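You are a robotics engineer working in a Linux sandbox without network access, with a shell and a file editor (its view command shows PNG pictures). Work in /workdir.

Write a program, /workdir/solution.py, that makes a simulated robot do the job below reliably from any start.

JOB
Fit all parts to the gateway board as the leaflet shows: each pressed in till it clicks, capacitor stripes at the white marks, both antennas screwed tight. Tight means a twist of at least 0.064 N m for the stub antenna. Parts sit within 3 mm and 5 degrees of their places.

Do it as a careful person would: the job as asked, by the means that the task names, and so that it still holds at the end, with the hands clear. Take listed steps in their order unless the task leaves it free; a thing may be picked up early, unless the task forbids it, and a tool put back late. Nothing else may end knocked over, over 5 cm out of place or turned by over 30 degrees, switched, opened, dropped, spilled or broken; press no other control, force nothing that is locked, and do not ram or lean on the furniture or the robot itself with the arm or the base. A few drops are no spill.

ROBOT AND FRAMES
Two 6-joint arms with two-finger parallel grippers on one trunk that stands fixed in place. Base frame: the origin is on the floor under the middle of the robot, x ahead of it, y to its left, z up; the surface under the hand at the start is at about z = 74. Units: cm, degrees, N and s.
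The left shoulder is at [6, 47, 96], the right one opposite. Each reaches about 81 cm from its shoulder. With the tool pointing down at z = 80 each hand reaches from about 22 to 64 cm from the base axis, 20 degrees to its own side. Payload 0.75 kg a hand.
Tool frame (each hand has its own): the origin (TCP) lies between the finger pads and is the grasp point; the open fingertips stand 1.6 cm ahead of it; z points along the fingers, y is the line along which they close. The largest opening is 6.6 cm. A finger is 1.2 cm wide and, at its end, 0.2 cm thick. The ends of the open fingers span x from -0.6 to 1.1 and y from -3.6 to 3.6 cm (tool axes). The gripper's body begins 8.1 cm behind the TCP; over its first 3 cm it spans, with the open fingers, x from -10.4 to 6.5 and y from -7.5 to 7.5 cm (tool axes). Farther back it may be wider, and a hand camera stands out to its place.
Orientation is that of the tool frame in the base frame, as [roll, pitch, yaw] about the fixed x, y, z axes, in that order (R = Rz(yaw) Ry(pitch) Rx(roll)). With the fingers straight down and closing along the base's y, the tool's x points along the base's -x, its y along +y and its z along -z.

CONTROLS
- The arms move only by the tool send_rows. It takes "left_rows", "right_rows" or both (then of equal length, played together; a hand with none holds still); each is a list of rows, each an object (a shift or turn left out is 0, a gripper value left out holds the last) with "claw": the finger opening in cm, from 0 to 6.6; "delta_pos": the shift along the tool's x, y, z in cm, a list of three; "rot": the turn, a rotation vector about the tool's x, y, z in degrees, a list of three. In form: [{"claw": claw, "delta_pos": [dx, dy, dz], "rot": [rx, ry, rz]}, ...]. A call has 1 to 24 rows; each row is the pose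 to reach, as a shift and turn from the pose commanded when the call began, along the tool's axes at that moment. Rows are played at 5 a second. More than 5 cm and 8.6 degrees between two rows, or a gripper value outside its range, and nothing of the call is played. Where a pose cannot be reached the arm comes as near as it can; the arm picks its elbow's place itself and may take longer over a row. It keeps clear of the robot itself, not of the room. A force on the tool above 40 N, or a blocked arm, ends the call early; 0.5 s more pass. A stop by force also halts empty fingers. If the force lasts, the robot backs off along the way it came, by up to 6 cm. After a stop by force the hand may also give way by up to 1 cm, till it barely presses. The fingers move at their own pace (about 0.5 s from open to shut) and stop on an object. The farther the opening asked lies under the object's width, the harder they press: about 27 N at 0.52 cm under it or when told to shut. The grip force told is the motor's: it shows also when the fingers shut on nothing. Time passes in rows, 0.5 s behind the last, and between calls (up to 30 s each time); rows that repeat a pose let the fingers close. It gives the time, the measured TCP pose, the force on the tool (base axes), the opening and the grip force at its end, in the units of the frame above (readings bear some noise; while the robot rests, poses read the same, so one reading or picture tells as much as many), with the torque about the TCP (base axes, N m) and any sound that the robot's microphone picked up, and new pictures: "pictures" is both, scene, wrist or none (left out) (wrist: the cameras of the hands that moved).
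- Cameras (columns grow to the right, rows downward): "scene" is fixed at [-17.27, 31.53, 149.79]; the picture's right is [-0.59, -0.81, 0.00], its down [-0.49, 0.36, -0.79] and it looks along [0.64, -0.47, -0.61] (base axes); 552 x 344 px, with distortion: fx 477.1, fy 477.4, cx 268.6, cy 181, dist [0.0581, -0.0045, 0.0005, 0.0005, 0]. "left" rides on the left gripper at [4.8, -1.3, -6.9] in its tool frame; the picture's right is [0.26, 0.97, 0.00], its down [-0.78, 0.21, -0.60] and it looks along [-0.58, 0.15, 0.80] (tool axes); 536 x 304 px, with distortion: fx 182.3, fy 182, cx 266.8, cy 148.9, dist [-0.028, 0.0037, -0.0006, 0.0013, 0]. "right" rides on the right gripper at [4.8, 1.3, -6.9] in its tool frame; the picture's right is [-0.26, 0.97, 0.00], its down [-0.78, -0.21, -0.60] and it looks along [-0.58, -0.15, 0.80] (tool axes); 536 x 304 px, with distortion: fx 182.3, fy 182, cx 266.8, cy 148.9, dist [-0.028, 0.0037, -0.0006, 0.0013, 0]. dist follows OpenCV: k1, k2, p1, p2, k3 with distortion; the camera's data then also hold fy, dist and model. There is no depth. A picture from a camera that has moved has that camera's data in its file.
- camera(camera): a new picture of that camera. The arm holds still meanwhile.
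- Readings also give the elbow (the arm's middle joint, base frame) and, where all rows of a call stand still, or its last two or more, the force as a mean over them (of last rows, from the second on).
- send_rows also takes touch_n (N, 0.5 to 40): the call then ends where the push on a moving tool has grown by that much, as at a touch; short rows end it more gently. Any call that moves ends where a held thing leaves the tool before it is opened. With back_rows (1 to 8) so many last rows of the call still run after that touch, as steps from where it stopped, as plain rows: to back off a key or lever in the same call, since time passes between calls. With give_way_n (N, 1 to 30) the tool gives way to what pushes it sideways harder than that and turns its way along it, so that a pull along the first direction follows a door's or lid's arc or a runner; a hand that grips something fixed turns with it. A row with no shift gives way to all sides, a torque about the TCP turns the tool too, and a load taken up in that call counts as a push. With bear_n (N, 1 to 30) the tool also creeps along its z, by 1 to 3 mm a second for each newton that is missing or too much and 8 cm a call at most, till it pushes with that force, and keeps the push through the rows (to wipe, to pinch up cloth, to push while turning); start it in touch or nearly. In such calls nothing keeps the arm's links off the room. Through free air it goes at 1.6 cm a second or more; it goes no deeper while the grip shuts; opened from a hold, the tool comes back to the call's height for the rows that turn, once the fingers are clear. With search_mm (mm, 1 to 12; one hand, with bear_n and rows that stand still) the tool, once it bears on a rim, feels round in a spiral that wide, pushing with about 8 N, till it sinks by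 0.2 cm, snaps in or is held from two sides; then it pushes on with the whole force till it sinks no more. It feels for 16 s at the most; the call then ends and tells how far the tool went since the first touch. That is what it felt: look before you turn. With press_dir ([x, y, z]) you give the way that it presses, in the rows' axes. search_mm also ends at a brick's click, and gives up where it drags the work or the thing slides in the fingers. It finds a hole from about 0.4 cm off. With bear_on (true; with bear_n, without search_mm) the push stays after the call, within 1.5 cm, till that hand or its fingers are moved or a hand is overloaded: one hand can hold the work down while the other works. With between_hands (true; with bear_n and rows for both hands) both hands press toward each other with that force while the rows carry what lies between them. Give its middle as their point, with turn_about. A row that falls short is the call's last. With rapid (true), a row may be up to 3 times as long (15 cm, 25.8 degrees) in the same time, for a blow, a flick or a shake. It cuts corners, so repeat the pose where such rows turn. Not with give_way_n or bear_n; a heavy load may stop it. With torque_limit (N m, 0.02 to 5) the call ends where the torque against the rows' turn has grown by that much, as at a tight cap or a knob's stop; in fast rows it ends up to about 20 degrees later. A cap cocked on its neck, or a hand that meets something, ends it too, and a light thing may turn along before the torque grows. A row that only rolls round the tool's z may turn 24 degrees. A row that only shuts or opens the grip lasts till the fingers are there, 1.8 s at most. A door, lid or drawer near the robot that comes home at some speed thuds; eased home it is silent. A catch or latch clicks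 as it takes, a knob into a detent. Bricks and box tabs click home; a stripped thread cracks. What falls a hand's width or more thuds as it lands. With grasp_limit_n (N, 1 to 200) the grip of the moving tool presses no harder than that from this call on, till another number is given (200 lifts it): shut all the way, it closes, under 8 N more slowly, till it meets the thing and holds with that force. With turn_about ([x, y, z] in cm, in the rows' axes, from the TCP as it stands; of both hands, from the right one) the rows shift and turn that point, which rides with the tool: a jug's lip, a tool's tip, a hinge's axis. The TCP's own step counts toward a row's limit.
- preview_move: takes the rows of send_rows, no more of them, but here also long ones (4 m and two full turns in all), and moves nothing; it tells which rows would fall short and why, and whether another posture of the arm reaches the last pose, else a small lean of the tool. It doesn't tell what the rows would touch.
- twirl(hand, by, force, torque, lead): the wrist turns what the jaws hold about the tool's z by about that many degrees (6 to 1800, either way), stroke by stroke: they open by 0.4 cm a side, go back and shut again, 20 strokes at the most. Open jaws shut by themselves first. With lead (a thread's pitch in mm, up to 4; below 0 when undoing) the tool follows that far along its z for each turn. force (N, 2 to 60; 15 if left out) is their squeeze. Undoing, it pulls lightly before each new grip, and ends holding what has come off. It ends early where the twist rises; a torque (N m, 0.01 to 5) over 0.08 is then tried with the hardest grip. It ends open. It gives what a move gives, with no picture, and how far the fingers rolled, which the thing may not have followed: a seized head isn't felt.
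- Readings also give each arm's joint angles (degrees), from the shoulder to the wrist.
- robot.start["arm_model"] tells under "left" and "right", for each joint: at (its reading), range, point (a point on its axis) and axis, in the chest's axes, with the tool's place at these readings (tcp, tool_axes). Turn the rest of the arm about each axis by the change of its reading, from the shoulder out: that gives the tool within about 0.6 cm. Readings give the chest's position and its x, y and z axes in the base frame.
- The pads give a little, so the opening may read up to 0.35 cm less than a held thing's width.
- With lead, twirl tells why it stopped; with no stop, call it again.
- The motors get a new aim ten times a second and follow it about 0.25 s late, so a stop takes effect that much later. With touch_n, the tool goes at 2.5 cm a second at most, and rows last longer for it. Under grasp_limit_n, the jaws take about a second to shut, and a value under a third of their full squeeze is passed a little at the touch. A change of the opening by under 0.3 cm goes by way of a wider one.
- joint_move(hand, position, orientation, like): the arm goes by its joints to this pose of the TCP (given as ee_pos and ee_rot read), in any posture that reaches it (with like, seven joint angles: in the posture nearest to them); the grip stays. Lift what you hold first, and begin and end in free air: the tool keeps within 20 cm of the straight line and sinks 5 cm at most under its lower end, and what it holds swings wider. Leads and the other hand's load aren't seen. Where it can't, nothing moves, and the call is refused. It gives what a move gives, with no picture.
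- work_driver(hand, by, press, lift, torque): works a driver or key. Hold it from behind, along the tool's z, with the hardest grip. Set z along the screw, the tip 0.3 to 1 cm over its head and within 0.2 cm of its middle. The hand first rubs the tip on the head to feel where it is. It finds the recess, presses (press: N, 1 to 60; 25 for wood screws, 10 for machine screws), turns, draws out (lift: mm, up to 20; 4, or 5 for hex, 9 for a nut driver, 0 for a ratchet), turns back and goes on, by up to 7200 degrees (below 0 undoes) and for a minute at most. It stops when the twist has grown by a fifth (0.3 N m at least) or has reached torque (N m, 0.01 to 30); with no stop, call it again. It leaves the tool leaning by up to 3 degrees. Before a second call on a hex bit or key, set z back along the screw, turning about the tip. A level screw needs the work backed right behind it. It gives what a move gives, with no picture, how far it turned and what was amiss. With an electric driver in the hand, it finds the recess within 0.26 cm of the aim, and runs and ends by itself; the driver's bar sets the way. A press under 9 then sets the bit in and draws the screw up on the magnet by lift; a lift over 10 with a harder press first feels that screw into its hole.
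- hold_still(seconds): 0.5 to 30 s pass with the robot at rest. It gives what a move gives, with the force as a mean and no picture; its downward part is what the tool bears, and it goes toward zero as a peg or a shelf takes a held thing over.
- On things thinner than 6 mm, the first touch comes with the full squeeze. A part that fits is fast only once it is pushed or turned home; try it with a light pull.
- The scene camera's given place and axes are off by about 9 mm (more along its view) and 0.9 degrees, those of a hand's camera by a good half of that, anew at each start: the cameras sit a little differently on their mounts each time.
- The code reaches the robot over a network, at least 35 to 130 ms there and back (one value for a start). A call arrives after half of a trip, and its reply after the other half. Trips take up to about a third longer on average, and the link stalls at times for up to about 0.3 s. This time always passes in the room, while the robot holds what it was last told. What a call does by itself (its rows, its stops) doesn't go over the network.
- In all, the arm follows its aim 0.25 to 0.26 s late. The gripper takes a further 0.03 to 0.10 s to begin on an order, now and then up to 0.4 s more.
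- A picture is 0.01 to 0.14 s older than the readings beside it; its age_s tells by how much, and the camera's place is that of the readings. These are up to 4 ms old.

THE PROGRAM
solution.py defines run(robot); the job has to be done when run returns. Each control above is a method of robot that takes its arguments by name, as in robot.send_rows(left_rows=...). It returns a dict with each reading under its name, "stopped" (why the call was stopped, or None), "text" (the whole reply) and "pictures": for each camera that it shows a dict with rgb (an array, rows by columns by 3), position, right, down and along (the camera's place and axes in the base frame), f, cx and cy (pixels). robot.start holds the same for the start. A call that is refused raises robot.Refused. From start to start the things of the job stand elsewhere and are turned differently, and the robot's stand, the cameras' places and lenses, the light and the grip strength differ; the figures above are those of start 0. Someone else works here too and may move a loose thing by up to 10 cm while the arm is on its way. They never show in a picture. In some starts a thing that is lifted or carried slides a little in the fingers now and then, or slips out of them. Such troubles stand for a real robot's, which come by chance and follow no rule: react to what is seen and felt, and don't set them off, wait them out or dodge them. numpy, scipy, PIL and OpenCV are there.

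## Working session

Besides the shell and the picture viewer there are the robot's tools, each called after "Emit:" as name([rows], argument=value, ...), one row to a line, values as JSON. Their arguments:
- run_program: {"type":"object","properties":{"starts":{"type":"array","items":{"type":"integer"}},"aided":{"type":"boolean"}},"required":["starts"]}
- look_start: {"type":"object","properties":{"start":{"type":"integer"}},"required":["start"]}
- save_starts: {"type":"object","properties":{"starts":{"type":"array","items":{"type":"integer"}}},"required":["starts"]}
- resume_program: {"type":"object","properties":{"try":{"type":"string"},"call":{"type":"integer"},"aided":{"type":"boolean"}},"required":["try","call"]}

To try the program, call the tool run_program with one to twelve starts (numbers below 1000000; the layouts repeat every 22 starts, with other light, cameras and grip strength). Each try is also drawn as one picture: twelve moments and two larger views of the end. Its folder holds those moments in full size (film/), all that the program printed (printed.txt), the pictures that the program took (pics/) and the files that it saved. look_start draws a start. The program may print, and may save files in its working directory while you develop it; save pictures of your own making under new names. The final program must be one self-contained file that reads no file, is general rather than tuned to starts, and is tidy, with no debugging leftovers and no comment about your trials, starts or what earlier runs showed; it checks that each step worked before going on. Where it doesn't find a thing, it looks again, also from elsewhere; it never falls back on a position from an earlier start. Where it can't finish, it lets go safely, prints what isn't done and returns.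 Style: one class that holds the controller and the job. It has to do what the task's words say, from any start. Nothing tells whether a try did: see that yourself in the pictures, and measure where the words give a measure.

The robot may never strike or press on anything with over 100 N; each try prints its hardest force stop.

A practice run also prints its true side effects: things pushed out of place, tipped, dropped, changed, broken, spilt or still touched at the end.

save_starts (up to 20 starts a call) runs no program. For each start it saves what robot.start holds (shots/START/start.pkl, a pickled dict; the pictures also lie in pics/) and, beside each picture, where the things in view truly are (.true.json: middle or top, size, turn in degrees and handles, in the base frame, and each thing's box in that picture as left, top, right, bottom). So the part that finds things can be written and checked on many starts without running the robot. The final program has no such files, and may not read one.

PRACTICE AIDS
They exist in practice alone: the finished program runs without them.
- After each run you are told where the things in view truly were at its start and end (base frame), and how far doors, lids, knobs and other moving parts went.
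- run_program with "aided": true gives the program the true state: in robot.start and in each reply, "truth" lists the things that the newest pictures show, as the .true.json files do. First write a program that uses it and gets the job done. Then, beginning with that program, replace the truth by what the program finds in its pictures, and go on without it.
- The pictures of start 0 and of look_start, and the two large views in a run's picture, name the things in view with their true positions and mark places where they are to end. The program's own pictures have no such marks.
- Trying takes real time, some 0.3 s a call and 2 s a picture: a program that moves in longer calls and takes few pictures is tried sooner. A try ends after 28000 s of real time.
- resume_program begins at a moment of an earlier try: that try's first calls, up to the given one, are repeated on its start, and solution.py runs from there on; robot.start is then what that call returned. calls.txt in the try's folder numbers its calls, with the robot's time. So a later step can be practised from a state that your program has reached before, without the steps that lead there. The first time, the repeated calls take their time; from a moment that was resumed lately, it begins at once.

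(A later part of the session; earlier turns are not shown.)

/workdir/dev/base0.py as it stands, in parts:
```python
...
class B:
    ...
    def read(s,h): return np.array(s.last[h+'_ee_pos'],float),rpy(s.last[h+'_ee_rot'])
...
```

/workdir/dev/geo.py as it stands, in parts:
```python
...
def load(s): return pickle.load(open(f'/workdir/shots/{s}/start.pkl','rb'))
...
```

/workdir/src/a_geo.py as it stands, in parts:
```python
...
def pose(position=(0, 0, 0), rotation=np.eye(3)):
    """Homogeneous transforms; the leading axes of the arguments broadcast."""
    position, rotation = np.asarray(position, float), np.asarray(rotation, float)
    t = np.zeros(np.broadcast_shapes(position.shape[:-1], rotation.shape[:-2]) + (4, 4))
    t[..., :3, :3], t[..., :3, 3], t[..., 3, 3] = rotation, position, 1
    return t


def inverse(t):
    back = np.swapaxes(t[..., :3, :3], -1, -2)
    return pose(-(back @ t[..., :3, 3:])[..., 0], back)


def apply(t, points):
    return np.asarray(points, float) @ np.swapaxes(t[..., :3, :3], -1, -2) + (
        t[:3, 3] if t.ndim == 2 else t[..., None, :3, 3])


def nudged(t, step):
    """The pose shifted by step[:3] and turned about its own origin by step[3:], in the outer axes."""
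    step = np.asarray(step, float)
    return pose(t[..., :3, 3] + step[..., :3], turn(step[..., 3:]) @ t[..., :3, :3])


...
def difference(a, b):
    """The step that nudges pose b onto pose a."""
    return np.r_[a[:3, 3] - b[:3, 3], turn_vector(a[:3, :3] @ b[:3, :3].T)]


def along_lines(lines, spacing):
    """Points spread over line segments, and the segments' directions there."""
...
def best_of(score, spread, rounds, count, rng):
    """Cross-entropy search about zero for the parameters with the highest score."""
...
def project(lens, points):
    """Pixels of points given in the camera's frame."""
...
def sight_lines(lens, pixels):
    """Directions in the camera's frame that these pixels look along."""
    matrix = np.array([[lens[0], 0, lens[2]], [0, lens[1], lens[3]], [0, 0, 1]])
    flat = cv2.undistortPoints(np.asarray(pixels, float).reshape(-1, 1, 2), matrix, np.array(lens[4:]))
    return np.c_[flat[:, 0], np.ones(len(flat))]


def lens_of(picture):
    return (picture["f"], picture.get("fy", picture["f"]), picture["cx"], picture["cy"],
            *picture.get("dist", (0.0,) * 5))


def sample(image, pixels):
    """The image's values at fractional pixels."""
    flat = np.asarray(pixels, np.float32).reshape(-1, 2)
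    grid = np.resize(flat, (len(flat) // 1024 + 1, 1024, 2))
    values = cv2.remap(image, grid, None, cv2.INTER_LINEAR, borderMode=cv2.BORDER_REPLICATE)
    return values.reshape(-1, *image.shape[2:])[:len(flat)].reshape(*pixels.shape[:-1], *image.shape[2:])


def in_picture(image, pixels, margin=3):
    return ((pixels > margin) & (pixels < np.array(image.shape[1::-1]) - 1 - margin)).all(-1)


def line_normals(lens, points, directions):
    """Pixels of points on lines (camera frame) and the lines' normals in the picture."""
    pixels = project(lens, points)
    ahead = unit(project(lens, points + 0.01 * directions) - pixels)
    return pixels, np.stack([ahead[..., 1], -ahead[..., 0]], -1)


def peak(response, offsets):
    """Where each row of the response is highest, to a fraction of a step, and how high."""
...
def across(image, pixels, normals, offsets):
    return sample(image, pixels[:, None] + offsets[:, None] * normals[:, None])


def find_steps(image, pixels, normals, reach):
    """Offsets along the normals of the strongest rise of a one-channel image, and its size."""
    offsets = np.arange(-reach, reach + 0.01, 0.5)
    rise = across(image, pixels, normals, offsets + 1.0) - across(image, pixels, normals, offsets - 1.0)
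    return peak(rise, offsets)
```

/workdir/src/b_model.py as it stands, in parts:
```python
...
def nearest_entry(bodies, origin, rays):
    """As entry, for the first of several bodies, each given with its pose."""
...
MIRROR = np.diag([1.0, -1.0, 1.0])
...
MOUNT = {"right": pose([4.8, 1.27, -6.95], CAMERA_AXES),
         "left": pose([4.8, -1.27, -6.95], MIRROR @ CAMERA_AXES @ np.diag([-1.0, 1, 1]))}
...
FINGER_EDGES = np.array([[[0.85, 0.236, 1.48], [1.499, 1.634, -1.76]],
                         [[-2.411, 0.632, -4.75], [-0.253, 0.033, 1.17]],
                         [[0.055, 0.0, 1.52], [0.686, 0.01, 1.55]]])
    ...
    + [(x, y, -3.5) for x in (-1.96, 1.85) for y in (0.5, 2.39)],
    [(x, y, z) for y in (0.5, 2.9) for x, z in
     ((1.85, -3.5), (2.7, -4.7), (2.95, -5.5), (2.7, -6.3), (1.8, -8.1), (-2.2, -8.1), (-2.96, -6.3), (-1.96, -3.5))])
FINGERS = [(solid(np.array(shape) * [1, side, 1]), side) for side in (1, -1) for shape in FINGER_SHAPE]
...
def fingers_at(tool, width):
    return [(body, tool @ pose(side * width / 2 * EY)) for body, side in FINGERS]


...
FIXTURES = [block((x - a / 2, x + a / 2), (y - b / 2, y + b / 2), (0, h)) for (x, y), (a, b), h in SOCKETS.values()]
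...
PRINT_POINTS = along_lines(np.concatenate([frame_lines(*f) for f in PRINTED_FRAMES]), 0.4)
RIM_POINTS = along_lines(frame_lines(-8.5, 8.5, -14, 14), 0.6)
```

View /workdir/v/a.png

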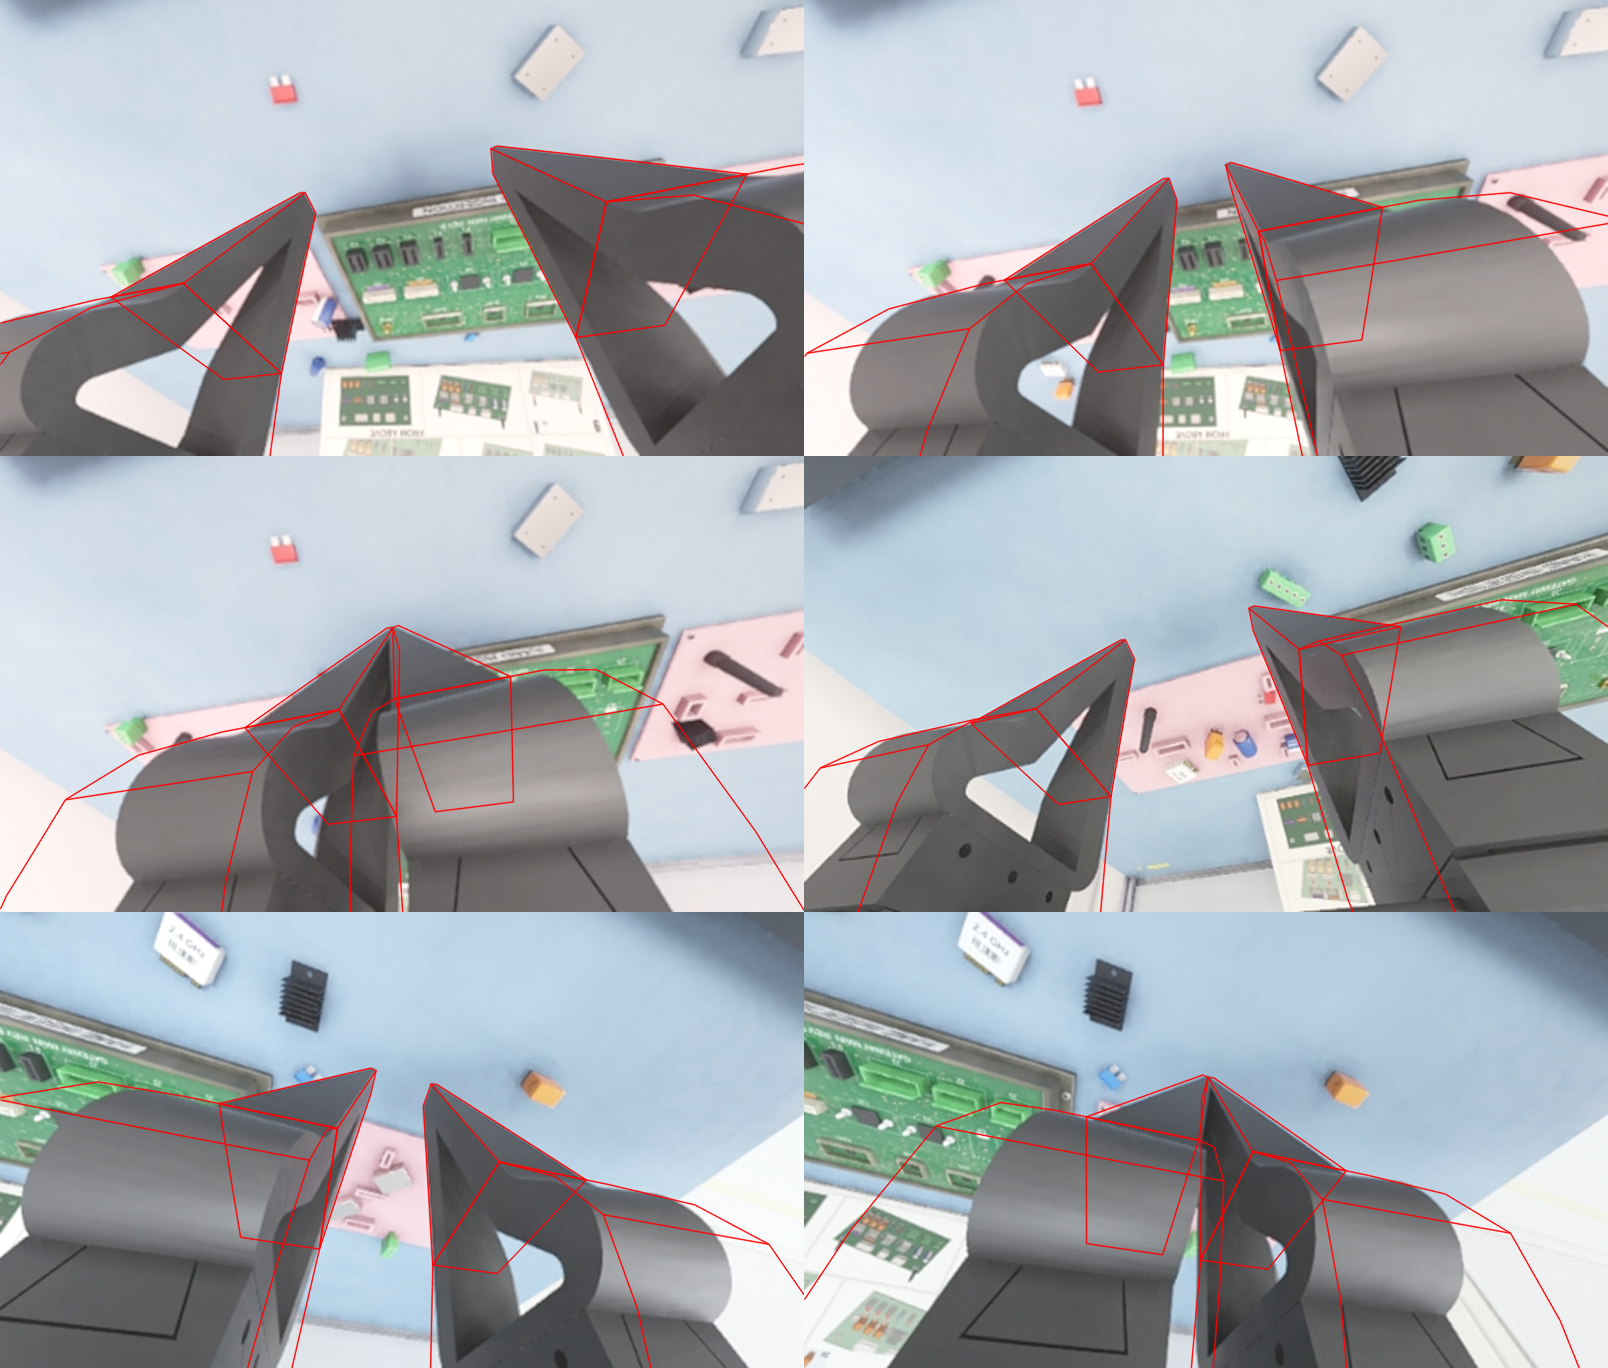

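```bash
cd /workdir/src; python - <<'E'
s=open('b_model.py').read()
s=s.replace("""    [(x, y, z) for y in (0.5, 2.9) for x, z in
     ((1.85, -3.5), (2.7, -4.7), (2.95, -5.5), (2.7, -6.3), (1.8, -8.1), (-2.2, -8.1), (-2.96, -6.3), (-1.96, -3.5))])""","""    [(x, y, z) for x, z in ((1.85, -3.5), (2.7, -4.7), (2.95, -5.5), (2.7, -6.3), (1.8, -8.1), (-2.2, -8.1),
                            (-2.96, -6.3), (-1.96, -3.5)) for y in (0.15 - z / 10, 2.6)])""")
open('b_model.py','w').write(s)
E
cat > c_see.py <<'E'
# ---------------------------------------------------------------- measuring with the hand cameras

def pixel_slopes(lens, camera, points, normals):
    """How far each point's pixel moves along its normal as the point moves along the outer axes."""
    local = apply(inverse(camera), points)
    change = project(lens, local[:, None] + 0.01 * np.eye(3)) - project(lens, local)[:, None]
    return 100 * (change * normals[:, None]).sum(-1) @ camera[:3, :3].T


def step_slopes(slopes, points, pivot):
    """The same for a step of the whole body that the points belong to."""
    return np.c_[slopes, np.radians(np.cross(points - pivot, slopes))]


def robust_step(slopes, errors, sigma, prior, offset):
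    """The step that best removes the errors while keeping near the prior, and what the errors tell of it."""
    step = np.zeros(slopes.shape[1])
    for softness in (6.0, 3.0, 2.0, 2.0):
        weight = 1 / sigma ** 2 / (1 + ((errors - slopes @ step) / sigma / softness) ** 2) ** 2
        information = (slopes.T * weight) @ slopes
        step = np.linalg.solve(information + prior, slopes.T @ (weight * errors) - prior @ offset)
    return step, information, np.abs(errors - slopes @ step) < 2.5 * sigma


def fit_camera(lens, camera, start, spread, stages):
    """Refines a camera's pose; each stage finds points of known lines in the picture."""
    prior = np.diag(1 / np.square(spread))
    for find, sigma in stages:
        points, normals, errors = find(camera)
        slopes = -step_slopes(pixel_slopes(lens, camera, points, normals), points, camera[:3, 3])
        step, information, good = robust_step(slopes, errors, sigma, prior, difference(camera, start))
        camera = nudged(camera, step)
    return Record(camera=camera, information=information, found=int(good.sum()), tried=len(good))


def search_camera(lens, start, spread, lines, inside, widths, rng):
    """Coarse search for the camera's pose at which the lines enclose the marked pixels."""
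    points, directions = lines
    total = np.zeros(6)
    for i, width in enumerate(widths):
        blurred = cv2.GaussianBlur(inside, (0, 0), 0.6 * width)

        def score(steps):
            back = inverse(nudged(start, total + steps))
            pixels, normals = line_normals(lens, apply(back, points), directions @ np.swapaxes(back[:, :3, :3], 1, 2))
            contrast = sample(blurred, pixels - width * normals) - sample(blurred, pixels + width * normals)
            return (contrast * in_picture(inside, pixels)).mean(1) - 0.002 * (((total + steps) / spread) ** 2).sum(1)

        total = total + best_of(score, np.array(spread) / (1 + 1.5 * i), 8, 400, rng)[0]
    return nudged(start, total)


def measure_mount(view, start, rng):
    """The camera's pose on the hand, from the outlines of the open fingers."""
    points, directions = along_lines(FINGER_EDGES, 0.25)
    points = points + view.width / 2 * EY
    points, directions = np.r_[points, points @ MIRROR], np.r_[directions, -directions @ MIRROR]
    light = view.rgb.max(2)
    spread = (0.6, 0.6, 0.6, 0.5, 0.5, 0.5)

    def finder(reach):
        def find(camera):
            back = inverse(camera)
            pixels, normals = line_normals(view.lens, apply(back, points), directions @ back[:3, :3].T)
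            errors, rise = find_steps(light, pixels, normals, reach)
            dark = sample(light, pixels + (errors - 2.5)[:, None] * normals) < 125
            keep = (rise > 35) & dark & in_picture(light, pixels, 6)
            return points[keep], normals[keep], errors[keep]
        return find

    guess = search_camera(view.lens, start, spread, (points, directions), np.clip((130 - light) / 50, 0, 1),
                          (7, 2.5), rng)
    fit = fit_camera(view.lens, guess, start, spread, [(finder(r), r / 10) for r in (8, 5, 3, 2)])
    return fit if fit.found > 0.65 * len(points) else None


def greenness(rgb):
    """1 where a pixel has the board's green, 0 where it is not green at all."""
    return np.clip(((rgb[..., 1] - np.maximum(rgb[..., 0], rgb[..., 2])) / (rgb[..., 1] + 20) - 0.03) / 0.15, 0, 1)


def measure_board(view, start, spread, blockers, rng):
    """The camera's pose in the station's frame, from the board's rim and the frames printed on it."""
    green = greenness(view.rgb)
    white = cv2.GaussianBlur(np.log(view.rgb.sum(2) + 60), (0, 0), 0.5)

    def visible(camera, lines, bodies, margin):
        back = inverse(camera)
        local = apply(back, lines[0])
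        pixels, normals = line_normals(view.lens, local, lines[1] @ back[:3, :3].T)
        keep = in_picture(green, pixels, 5) & (local[:, 2] > 2)
        keep &= sample(view.finger_distance, pixels) > margin + 1
        points, pixels, normals = lines[0][keep], pixels[keep], normals[keep]
        for side in (-1, 1):
            rays = sight_lines(view.lens, np.r_[pixels + 2 * side * normals, [[0, 0]]])[:-1] @ camera[:3, :3].T
            keep = np.isinf(nearest_entry(bodies, camera[:3, 3], rays))
            points, pixels, normals = points[keep], pixels[keep], normals[keep]
        return points, pixels, normals

    def rim(reach):
        def find(camera):
            points, pixels, normals = visible(camera, RIM_POINTS, blockers, reach / 2)
            errors, rise = find_steps(green, pixels, normals, reach)
            return points[rise > 0.25], normals[rise > 0.25], errors[rise > 0.25]
        return find

    def frames(reach):
        def find(camera):
            points, pixels, normals = visible(camera, PRINT_POINTS, blockers, 2)
            offsets = np.arange(-reach, reach + 0.01, 0.5)
            middle, left, right = (across(white, pixels, normals, offsets + k) for k in (0, -1.7, 1.7))
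            errors, ridge = peak(middle - (left + right) / 2 - 0.3 * np.abs(left - right), offsets)
            return points[ridge > 0.03], normals[ridge > 0.03], errors[ridge > 0.03]
        return find

    camera, stages = start, [(frames(2.5), 0.5), (frames(2), 0.3), (frames(1.5), 0.25)]
    if spread[0] > 0.2:
        inside = np.where(view.finger_distance > 0, green, 0.5).astype(np.float32)
        camera = search_camera(view.lens, start, spread, (RIM_POINTS[0], -RIM_POINTS[1]), inside, (10, 3), rng)
        stages = [(rim(6), 1.0), (rim(3), 0.6), (frames(3), 0.7)] + stages
    return fit_camera(view.lens, camera, start, spread, stages)


def finger_distance(lens, shape, mount, width):
    """For each pixel, how many pixels it lies from the fingers."""
    v, u = np.mgrid[0:shape[0]:2, 0:shape[1]:2]
    rays = sight_lines(lens, np.stack([u, v], -1) + 0.5) @ mount[:3, :3].T
    free = np.isinf(nearest_entry(fingers_at(np.eye(4), width), mount[:3, 3], rays)).reshape(u.shape)
    distance = cv2.distanceTransform(free.astype(np.uint8), cv2.DIST_L2, 5)
    return cv2.resize(np.maximum(2 * distance - 1, 0), shape[1::-1])

E
cd ../dev; cat > t4.py <<'E'
from lib import *
E,X=pickle.load(open('fing.pkl','rb')); D=pickle.load(open('D6.pkl','rb')); rng=np.random.default_rng(0)
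FX=[(b,np.eye(4)) for b in FIXTURES]; out=[]; rimr=[]; FD={}
for i,l in enumerate(D):
    if not l['ok']: continue
    s=int(str(l['run']).split('start')[-1].strip('/')); m=nudged(MOUNT['right'],X[s,'right']+[0,0,.045,0,0,0])
    v=Record(rgb=l['pic']['rgb'].astype(np.float32),lens=lens_of(l['pic']),width=6.6)
    if s not in FD:
        t=time.time(); FD[s]=finger_distance(v.lens,v.rgb.shape,m,6.6); print('fd',time.time()-t)
    v.finger_distance=FD[s]
    C=pose(l['C'],l['R'])
    if i%6==0:
        t=time.time(); f=measure_mount(v,MOUNT['right'],rng); print(s,f and (difference(f.camera,m),f.found,f.tried),round(time.time()-t,2))
    t=time.time(); f=measure_board(v,nudged(C,rng.normal(size=6)*[.05,.05,.05,.15,.15,.15]),(.1,.1,.1,.3,.3,.3),FX,rng); t1=time.time()-t
    g=measure_board(v,nudged(C,rng.normal(size=6)*[1,1,.5,1.5,1.5,1.5]),(1,1,.7,2,2,2),FX,rng) if i%2 else f
    P=C[:3,3]-C[:3,2]*C[2,3]/C[2,2]
    out.append(np.r_[difference(f.camera,C),apply(f.camera@inverse(C),P)-P,f.found,f.tried,np.abs(difference(g.camera,C)[:3]).max(),g.found,g.tried,t1])
    b=inverse(C); uv,n=line_normals(v.lens,apply(b,RIM_POINTS[0]),RIM_POINTS[1]@b[:3,:3].T); e,r=find_steps(greenness(v.rgb),uv,n,6)
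    k=in_picture(v.rgb,uv,8)&(sample(FD[s],uv)>6)&(r>.3); sl=pixel_slopes(v.lens,C,RIM_POINTS[0],n); o=np.cross(RIM_POINTS[1],EZ)
    rimr.append(np.c_[e/(sl*o).sum(1),((C[:3,3]-RIM_POINTS[0])*o).sum(1)/C[2,3],o[:,:2]][k])
out=np.array(out); print(out.mean(0),out.std(0),sep='\n'); print(np.sort(out[:,9])[:20]); print(out[out[:,11]>.15][:,9:14])
R=np.concatenate(rimr)
for d in ((1,0),(-1,0),(0,1),(0,-1)):
    A=R[(np.abs(R[:,2:]-d)<.1).all(1)]; print(d,[(a,np.median(A[abs(A[:,1]-a)<.25,0]).round(2) if (abs(A[:,1]-a)<.25).sum()>5 else None) for a in np.arange(-1.5,.6,.5)])
E
python t4.py 2>&1 | sed 's/np.float64//g'
```

```text
/workdir/dev/t4.py:20: RuntimeWarning: divide by zero encountered in divide
  rimr.append(np.c_[e/(sl*o).sum(1),((C[:3,3]-RIM_POINTS[0])*o).sum(1)/C[2,3],o[:,:2]][k])
fd 0.08783888816833496
1 None 0.19
1 (array([-0.015,  0.007, -0.014, -0.024,  0.144,  0.048]), 62, 68) 0.23
1 None 0.22
1 (array([-0.003, -0.011, -0.023, -0.129,  0.002, -0.011]), 56, 60) 0.21
1 (array([-0.011,  0.005, -0.015, -0.01 ,  0.097,  0.032]), 75, 77) 0.24
1 None 0.24
fd 0.10840129852294922
6 (array([-0.001,  0.006, -0.002,  0.037, -0.002, -0.003]), 63, 65) 0.19
6 None 0.23
6 None 0.3
6 (array([-0.   , -0.011, -0.007, -0.042,  0.026, -0.065]), 65, 68) 0.29
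6 (array([-0.002, -0.006, -0.004,  0.015,  0.011, -0.064]), 79, 79) 0.19
6 (array([ 0.   , -0.015, -0.016, -0.104,  0.039, -0.07 ]), 61, 65) 0.26
fd 0.08990907669067383
8 None 0.23
8 None 0.28
8 (array([-0.008,  0.011, -0.016,  0.029,  0.077,  0.047]), 68, 69) 0.23
8 (array([ 0.009, -0.06 , -0.074, -0.137,  0.023, -0.363]), 55, 57) 0.24
8 (array([-0.004,  0.004,  0.002,  0.044,  0.011,  0.011]), 74, 76) 0.18
8 (array([-0.012,  0.013,  0.005,  0.092,  0.058,  0.036]), 62, 62) 0.18
[ -0.002  -0.      0.001  -0.011   0.001  -0.     -0.002  -0.005   0.002 152.352 155.944   0.177 142.352 146.657   0.041]
[ 0.024  0.019  0.021  0.067  0.103  0.03   0.006  0.005  0.019 44.993 45.817  0.556 51.27  50.874  0.007]
[ 33.  56.  57.  64.  68.  79.  82.  84.  86.  86.  91.  91.  92.  93.  95.  98. 104. 105. 109. 111.]
[[136.    139.      1.108  46.     58.   ]
 [178.    183.      2.013  76.     79.   ]
 [158.    174.      0.741 161.    172.   ]
 [185.    190.      3.785  27.     34.   ]
 [ 79.     81.      1.069  25.     31.   ]
 [ 64.     67.      0.622  19.     22.   ]
 [198.    205.      0.377 132.    160.   ]
 [246.    251.      1.055  72.     87.   ]
 [188.    200.      0.202 187.    199.   ]
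 [245.    249.      0.781  63.     84.   ]
 [166.    176.      0.943 165.    178.   ]
 [128.    131.      0.778  31.     40.   ]
 [142.    149.      3.414  28.     46.   ]]
(1, 0) [((-1.5), (0.12)), ((-1.0), (0.05)), ((-0.5), (0.03)), ((0.0), (0.01)), ((0.5), None)]
(-1, 0) [((-1.5), (0.12)), ((-1.0), (0.13)), ((-0.5), (0.1)), ((0.0), (0.06)), ((0.5), None)]
(0, 1) [((-1.5), (0.09)), ((-1.0), (0.06)), ((-0.5), (0.06)), ((0.0), (0.04)), ((0.5), None)]
(0, -1) [((-1.5), (0.04)), ((-1.0), (0.02)), ((-0.5), (0.01)), ((0.0), (-0.01)), ((0.5), None)]
```

```bash
cd /workdir/dev; cat e2.py | tail -32; python - <<'E'
from lib import *
F=pickle.load(open('../runs/003_start1/fric.pkl','rb')); print(len(F),F[0] if not isinstance(F[0],dict) else F[0].keys())
E
```

```text
import time
def run(robot):
    b=B(robot); t0=time.time()
    b.jm('left',[30,35,100],DOWN)
    b.jm('right',[45,-30,95],DOWN)
    # friction: joint-space staircases
    rec=[]
    for p0,R0 in (([48,-30,88],DOWN),([56,-12,88],Ry(-25)@DOWN)):
        b.go('right',p0,R0)
        q0=ik('right',p0,R0)
        for u in [0,.25,.5,.75,1,1.25,1.5,2,1.75,1.5,1.25,1,.75,.5,.25,0,-.25,-.5,-1,-1.5,-2,-1.5,-1,-.5,0,.5,1]:
            q=q0+u*np.array([1,1,-1,1,1,1.]); p,R=fk('right',q); b.go('right',p,R)
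            rec.append((q,ik('right',*b.read('right')),b.last['right_joint angles'],b.last['right_wrist_force']))
    print('time',time.time()-t0)
    pickle.dump(rec,open('fric.pkl','wb'))
    FAR=Rz(180)@DOWN
    b.jm('right',[48,-30,92],Ry(-20)@FAR)
    for x in (43,49,55):
        for y in (-39,-33,-27,-21)[::1 if x!=49 else -1]:
            b.go('right',[x,y,83],Ry(-25)@FAR,pictures='wrist')
    b.go('right',[48,-30,92],Ry(-25)@FAR,pictures='wrist')
    b.go('right',[46,-30,100],Ry(-25)@FAR,pictures='wrist')
    b.jm('right',[48,-30,92],DOWN)
    for x in (43,49,55):
        for y in (-41,-34,-27,-20)[::1 if x!=49 else -1]:
            b.go('right',[x,y,82],DOWN,pictures='wrist')
    for yaw in (90,-90):
        b.jm('right',[48,-30,92],Rz(yaw)@DOWN)
        for x,y in ((43,-39),(43,-30),(43,-21),(53,-21),(53,-30),(53,-39)):
            b.go('right',[x,y,82.5],pictures='wrist')
    print('time',time.time()-t0)
    b.save()
54 (array([ 22.036, -53.68 ,  78.661,   0.   ,  65.019,  22.036]), array([ 22.193, -53.25 ,  79.522,   0.031,  65.121,  22.174]), [22.2, 25.5, 0.0, 90.7, 0.0, 65.2, 22.2], [-10.4, -3.4, 0.2])
```

```bash
cd /workdir/dev; python - <<'E'
from lib import *
np.set_printoptions(precision=2,floatmode='fixed',sign=' ')
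for s in (1,8):
    F=pickle.load(open(f'../runs/003_start{s}/fric.pkl','rb'))
    for i,(q,r,j,f) in enumerate(F[:27] if s==1 else F[27:]):
        k=0 if s==1 else 27
        print(f'{(q-F[k][0])[0]:5.2f}',r-q,r-F[k][0],np.array(f))
    print(F[k][0])
E
```

```text
 0.00 [ 0.16  0.43  0.86  0.03  0.10  0.14] [ 0.16  0.43  0.86  0.03  0.10  0.14] [-10.40  -3.40   0.20]
 0.25 [-0.10  0.48  0.81 -0.24  0.08 -0.01] [ 0.15  0.73  0.56  0.01  0.33  0.24] [-10.20  -5.70  -0.10]
 0.50 [-0.15  0.31  0.93 -0.36  0.16 -0.22] [ 0.35  0.81  0.43  0.14  0.66  0.28] [-11.00  -4.60   0.70]
 0.75 [-0.29  0.27  1.12 -0.06 -0.13 -0.19] [ 0.46  1.02  0.37  0.69  0.62  0.56] [-9.90 -4.70  0.60]
 1.00 [-0.18  0.25  1.24 -0.21 -0.30 -0.32] [ 0.82  1.25  0.24  0.79  0.70  0.68] [-9.40 -4.50  0.20]
 1.25 [-0.12  0.22  1.32 -0.15 -0.49 -0.19] [ 1.13  1.47  0.07  1.10  0.76  1.06] [-10.90  -6.20  -0.70]
 1.50 [-0.14  0.33  1.22 -0.28 -0.27 -0.36] [ 1.36  1.83 -0.28  1.22  1.23  1.14] [-11.70  -5.20  -0.80]
 2.00 [-0.25  0.54  1.00  0.01 -0.19 -0.38] [ 1.75  2.54 -1.00  2.01  1.81  1.62] [-10.40  -5.60   0.10]
 1.75 [-0.02  0.72  0.84  0.33 -0.32 -0.18] [ 1.73  2.47 -0.91  2.08  1.43  1.57] [-3.20 -1.40  1.10]
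 1.50 [ 0.20  0.98  0.54  0.08 -0.04  0.04] [ 1.70  2.48 -0.96  1.58  1.46  1.54] [-7.00 -1.90 -0.10]
 1.25 [ 0.08  1.25  0.29  0.27  0.10  0.14] [ 1.33  2.50 -0.96  1.52  1.35  1.39] [-1.40 -0.80 -0.60]
 1.00 [ 0.30  1.48  0.07 -0.11  0.04  0.32] [ 1.30  2.48 -0.93  0.89  1.04  1.32] [ 6.20  3.30 -0.70]
 0.75 [ 0.12  1.75 -0.23  0.13  0.33  0.34] [ 0.87  2.50 -0.98  0.88  1.08  1.09] [ 5.70  3.50 -1.60]
 0.50 [ 0.24  1.98 -0.27  0.22  0.13  0.02] [ 0.74  2.48 -0.77  0.72  0.63  0.52] [ 9.90  5.30 -2.30]
 0.25 [ 0.09  2.04 -0.37  0.32  0.35  0.14] [ 0.34  2.29 -0.62  0.57  0.60  0.39] [12.50  5.80 -2.20]
 0.00 [ 0.15  1.75  0.19  0.41 -0.25  0.17] [ 0.15  1.75  0.19  0.41 -0.25  0.17] [11.30  6.00 -2.30]
-0.25 [ 0.25  1.93  0.04  0.05 -0.03  0.13] [ 0.00  1.68  0.29 -0.20 -0.28 -0.12] [ 7.20  4.10 -3.40]
-0.50 [ 0.20  1.95 -0.21  0.11  0.30  0.27] [-0.30  1.45  0.29 -0.39 -0.20 -0.23] [12.30  5.20 -2.10]
-1.00 [ 0.07  1.95 -0.02  0.40 -0.09 -0.17] [-0.93  0.95  0.98 -0.60 -1.09 -1.17] [12.20  5.10 -2.60]
-1.50 [ 0.13  1.75  0.04 -0.00  0.10  0.41] [-1.37  0.25  1.54 -1.50 -1.40 -1.09] [11.40  3.60 -2.20]
-2.00 [ 0.04  1.56  0.32  0.32 -0.20  0.01] [-1.96 -0.44  2.32 -1.68 -2.20 -1.99] [12.00  4.70 -2.60]
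-1.50 [-0.32  1.05  0.80 -0.01  0.04 -0.44] [-1.82 -0.45  2.30 -1.51 -1.46 -1.94] [-5.70 -2.30 -1.30]
-1.00 [-0.39  0.58  1.19 -0.01 -0.33 -0.44] [-1.39 -0.42  2.19 -1.01 -1.33 -1.44] [-7.80 -4.90 -0.10]
-0.50 [-0.15  0.37  1.12 -0.13 -0.24 -0.27] [-0.65 -0.13  1.62 -0.63 -0.74 -0.77] [-10.80  -5.50   0.10]
 0.00 [-0.39  0.56  0.73 -0.15  0.27 -0.34] [-0.39  0.56  0.73 -0.15  0.27 -0.34] [-10.70  -4.80  -0.50]
 0.50 [-0.44  0.43  1.00 -0.06 -0.15 -0.53] [ 0.06  0.93  0.50  0.44  0.35 -0.03] [-10.40  -6.20   0.20]
 1.00 [-0.30  0.47  0.88 -0.29  0.20 -0.22] [ 0.70  1.47 -0.12  0.71  1.20  0.78] [-11.70  -6.10  -0.40]
[ 22.04 -53.68  78.66   0.00  65.02  22.04]
 0.00 [-0.03  0.91  0.43  0.39  0.33 -0.53] [-0.03  0.91  0.43  0.39  0.33 -0.53] [-9.10 -7.70  1.20]
 0.25 [-0.28  0.82  0.66  0.02  0.20 -0.12] [-0.03  1.07  0.41  0.27  0.45  0.13] [-10.90  -9.30   0.80]
 0.50 [-0.20  0.70  0.76 -0.30  0.03 -0.13] [ 0.30  1.20  0.26  0.20  0.53  0.37] [-9.90 -8.80  0.60]
 0.75 [-0.43  0.60  0.76  0.10  0.19 -0.37] [ 0.32  1.35  0.01  0.85  0.94  0.38] [-11.20  -9.80   0.40]
 1.00 [-0.24  0.46  0.92 -0.20 -0.02 -0.19] [ 0.76  1.46 -0.08  0.80  0.98  0.81] [-6.70 -6.50  1.70]
 1.25 [-0.41  0.40  1.19 -0.01 -0.32 -0.26] [ 0.84  1.65 -0.06  1.24  0.93  0.99] [-7.20 -7.00  2.40]
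 1.50 [-0.44  0.66  0.76  0.34  0.24 -0.48] [ 1.06  2.16 -0.74  1.84  1.74  1.02] [-11.40 -11.40   0.70]
 2.00 [-0.27  0.66  0.76  0.17  0.18 -0.52] [ 1.73  2.66 -1.24  2.17  2.18  1.48] [-10.60 -10.70  -0.50]
 1.75 [-0.02  0.91  0.45  0.09  0.22 -0.12] [ 1.73  2.66 -1.30  1.84  1.97  1.63] [-4.60 -4.60  1.30]
 1.50 [ 0.22  1.19  0.16  0.33  0.35  0.13] [ 1.72  2.69 -1.34  1.83  1.85  1.63] [-3.20 -2.20  0.80]
 1.25 [ 0.39  1.39  0.39  0.37  0.15  0.24] [ 1.64  2.64 -0.86  1.62  1.40  1.49] [-1.30 -0.80 -0.40]
 1.00 [ 0.33  1.66  0.12  0.50  0.52  0.17] [ 1.33  2.66 -0.88  1.50  1.52  1.17] [ 2.80  3.10 -1.50]
 0.75 [ 0.47  1.93  0.25  0.01  0.12  0.34] [ 1.22  2.68 -0.50  0.76  0.87  1.09] [ 9.50  9.20 -2.00]
 0.50 [ 0.33  2.14  0.12  0.19  0.18  0.29] [ 0.83  2.64 -0.38  0.69  0.68  0.79] [13.00 11.80 -2.00]
 0.25 [ 0.28  2.43 -0.22  0.46  0.45  0.25] [ 0.53  2.68 -0.47  0.71  0.70  0.50] [12.60 12.00 -2.90]
 0.00 [ 0.41  2.36  0.02  0.21  0.36  0.14] [ 0.41  2.36  0.02  0.21  0.36  0.14] [13.90 12.50 -2.80]
-0.25 [ 0.27  2.27  0.14  0.41  0.02 -0.00] [ 0.02  2.02  0.39  0.16 -0.23 -0.25] [13.30 12.40 -3.20]
-0.50 [ 0.51  2.13  0.41  0.06  0.07  0.33] [ 0.01  1.63  0.91 -0.44 -0.43 -0.17] [13.30 12.90 -2.90]
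-1.00 [ 0.44  2.32  0.12  0.22  0.37  0.29] [-0.56  1.32  1.12 -0.78 -0.63 -0.71] [ 8.70  7.20 -3.80]
-1.50 [ 0.38  2.47 -0.04  0.17  0.32  0.70] [-1.12  0.97  1.46 -1.33 -1.18 -0.80] [13.50 12.40 -2.20]
-2.00 [ 0.33  2.61 -0.35  0.48  0.69  0.23] [-1.67  0.61  1.65 -1.52 -1.31 -1.77] [12.40 10.60 -4.00]
-1.50 [-0.17  2.08  0.20  0.02  0.13 -0.20] [-1.67  0.58  1.70 -1.48 -1.37 -1.70] [ 7.50  5.10 -2.40]
-1.00 [-0.31  1.52  0.66  0.15  0.09 -0.41] [-1.31  0.52  1.66 -0.85 -0.91 -1.41] [-7.20 -6.70 -1.30]
-0.50 [-0.33  1.02  0.77  0.25 -0.01 -0.64] [-0.83  0.52  1.27 -0.25 -0.51 -1.14] [-9.70 -8.70 -1.40]
 0.00 [-0.35  0.75  0.74  0.21  0.17 -0.68] [-0.35  0.75  0.74  0.21  0.17 -0.68] [-10.80 -10.80   0.10]
 0.50 [-0.29  0.68  0.82  0.03  0.13 -0.29] [ 0.21  1.18  0.32  0.53  0.63  0.21] [-10.50 -11.40   0.50]
 1.00 [-0.32  0.40  1.20 -0.14 -0.33 -0.23] [ 0.68  1.40  0.20  0.86  0.67  0.77] [-9.10 -7.60  1.50]
[ 40.10 -34.48  48.39 -18.75  57.88  47.58]
```

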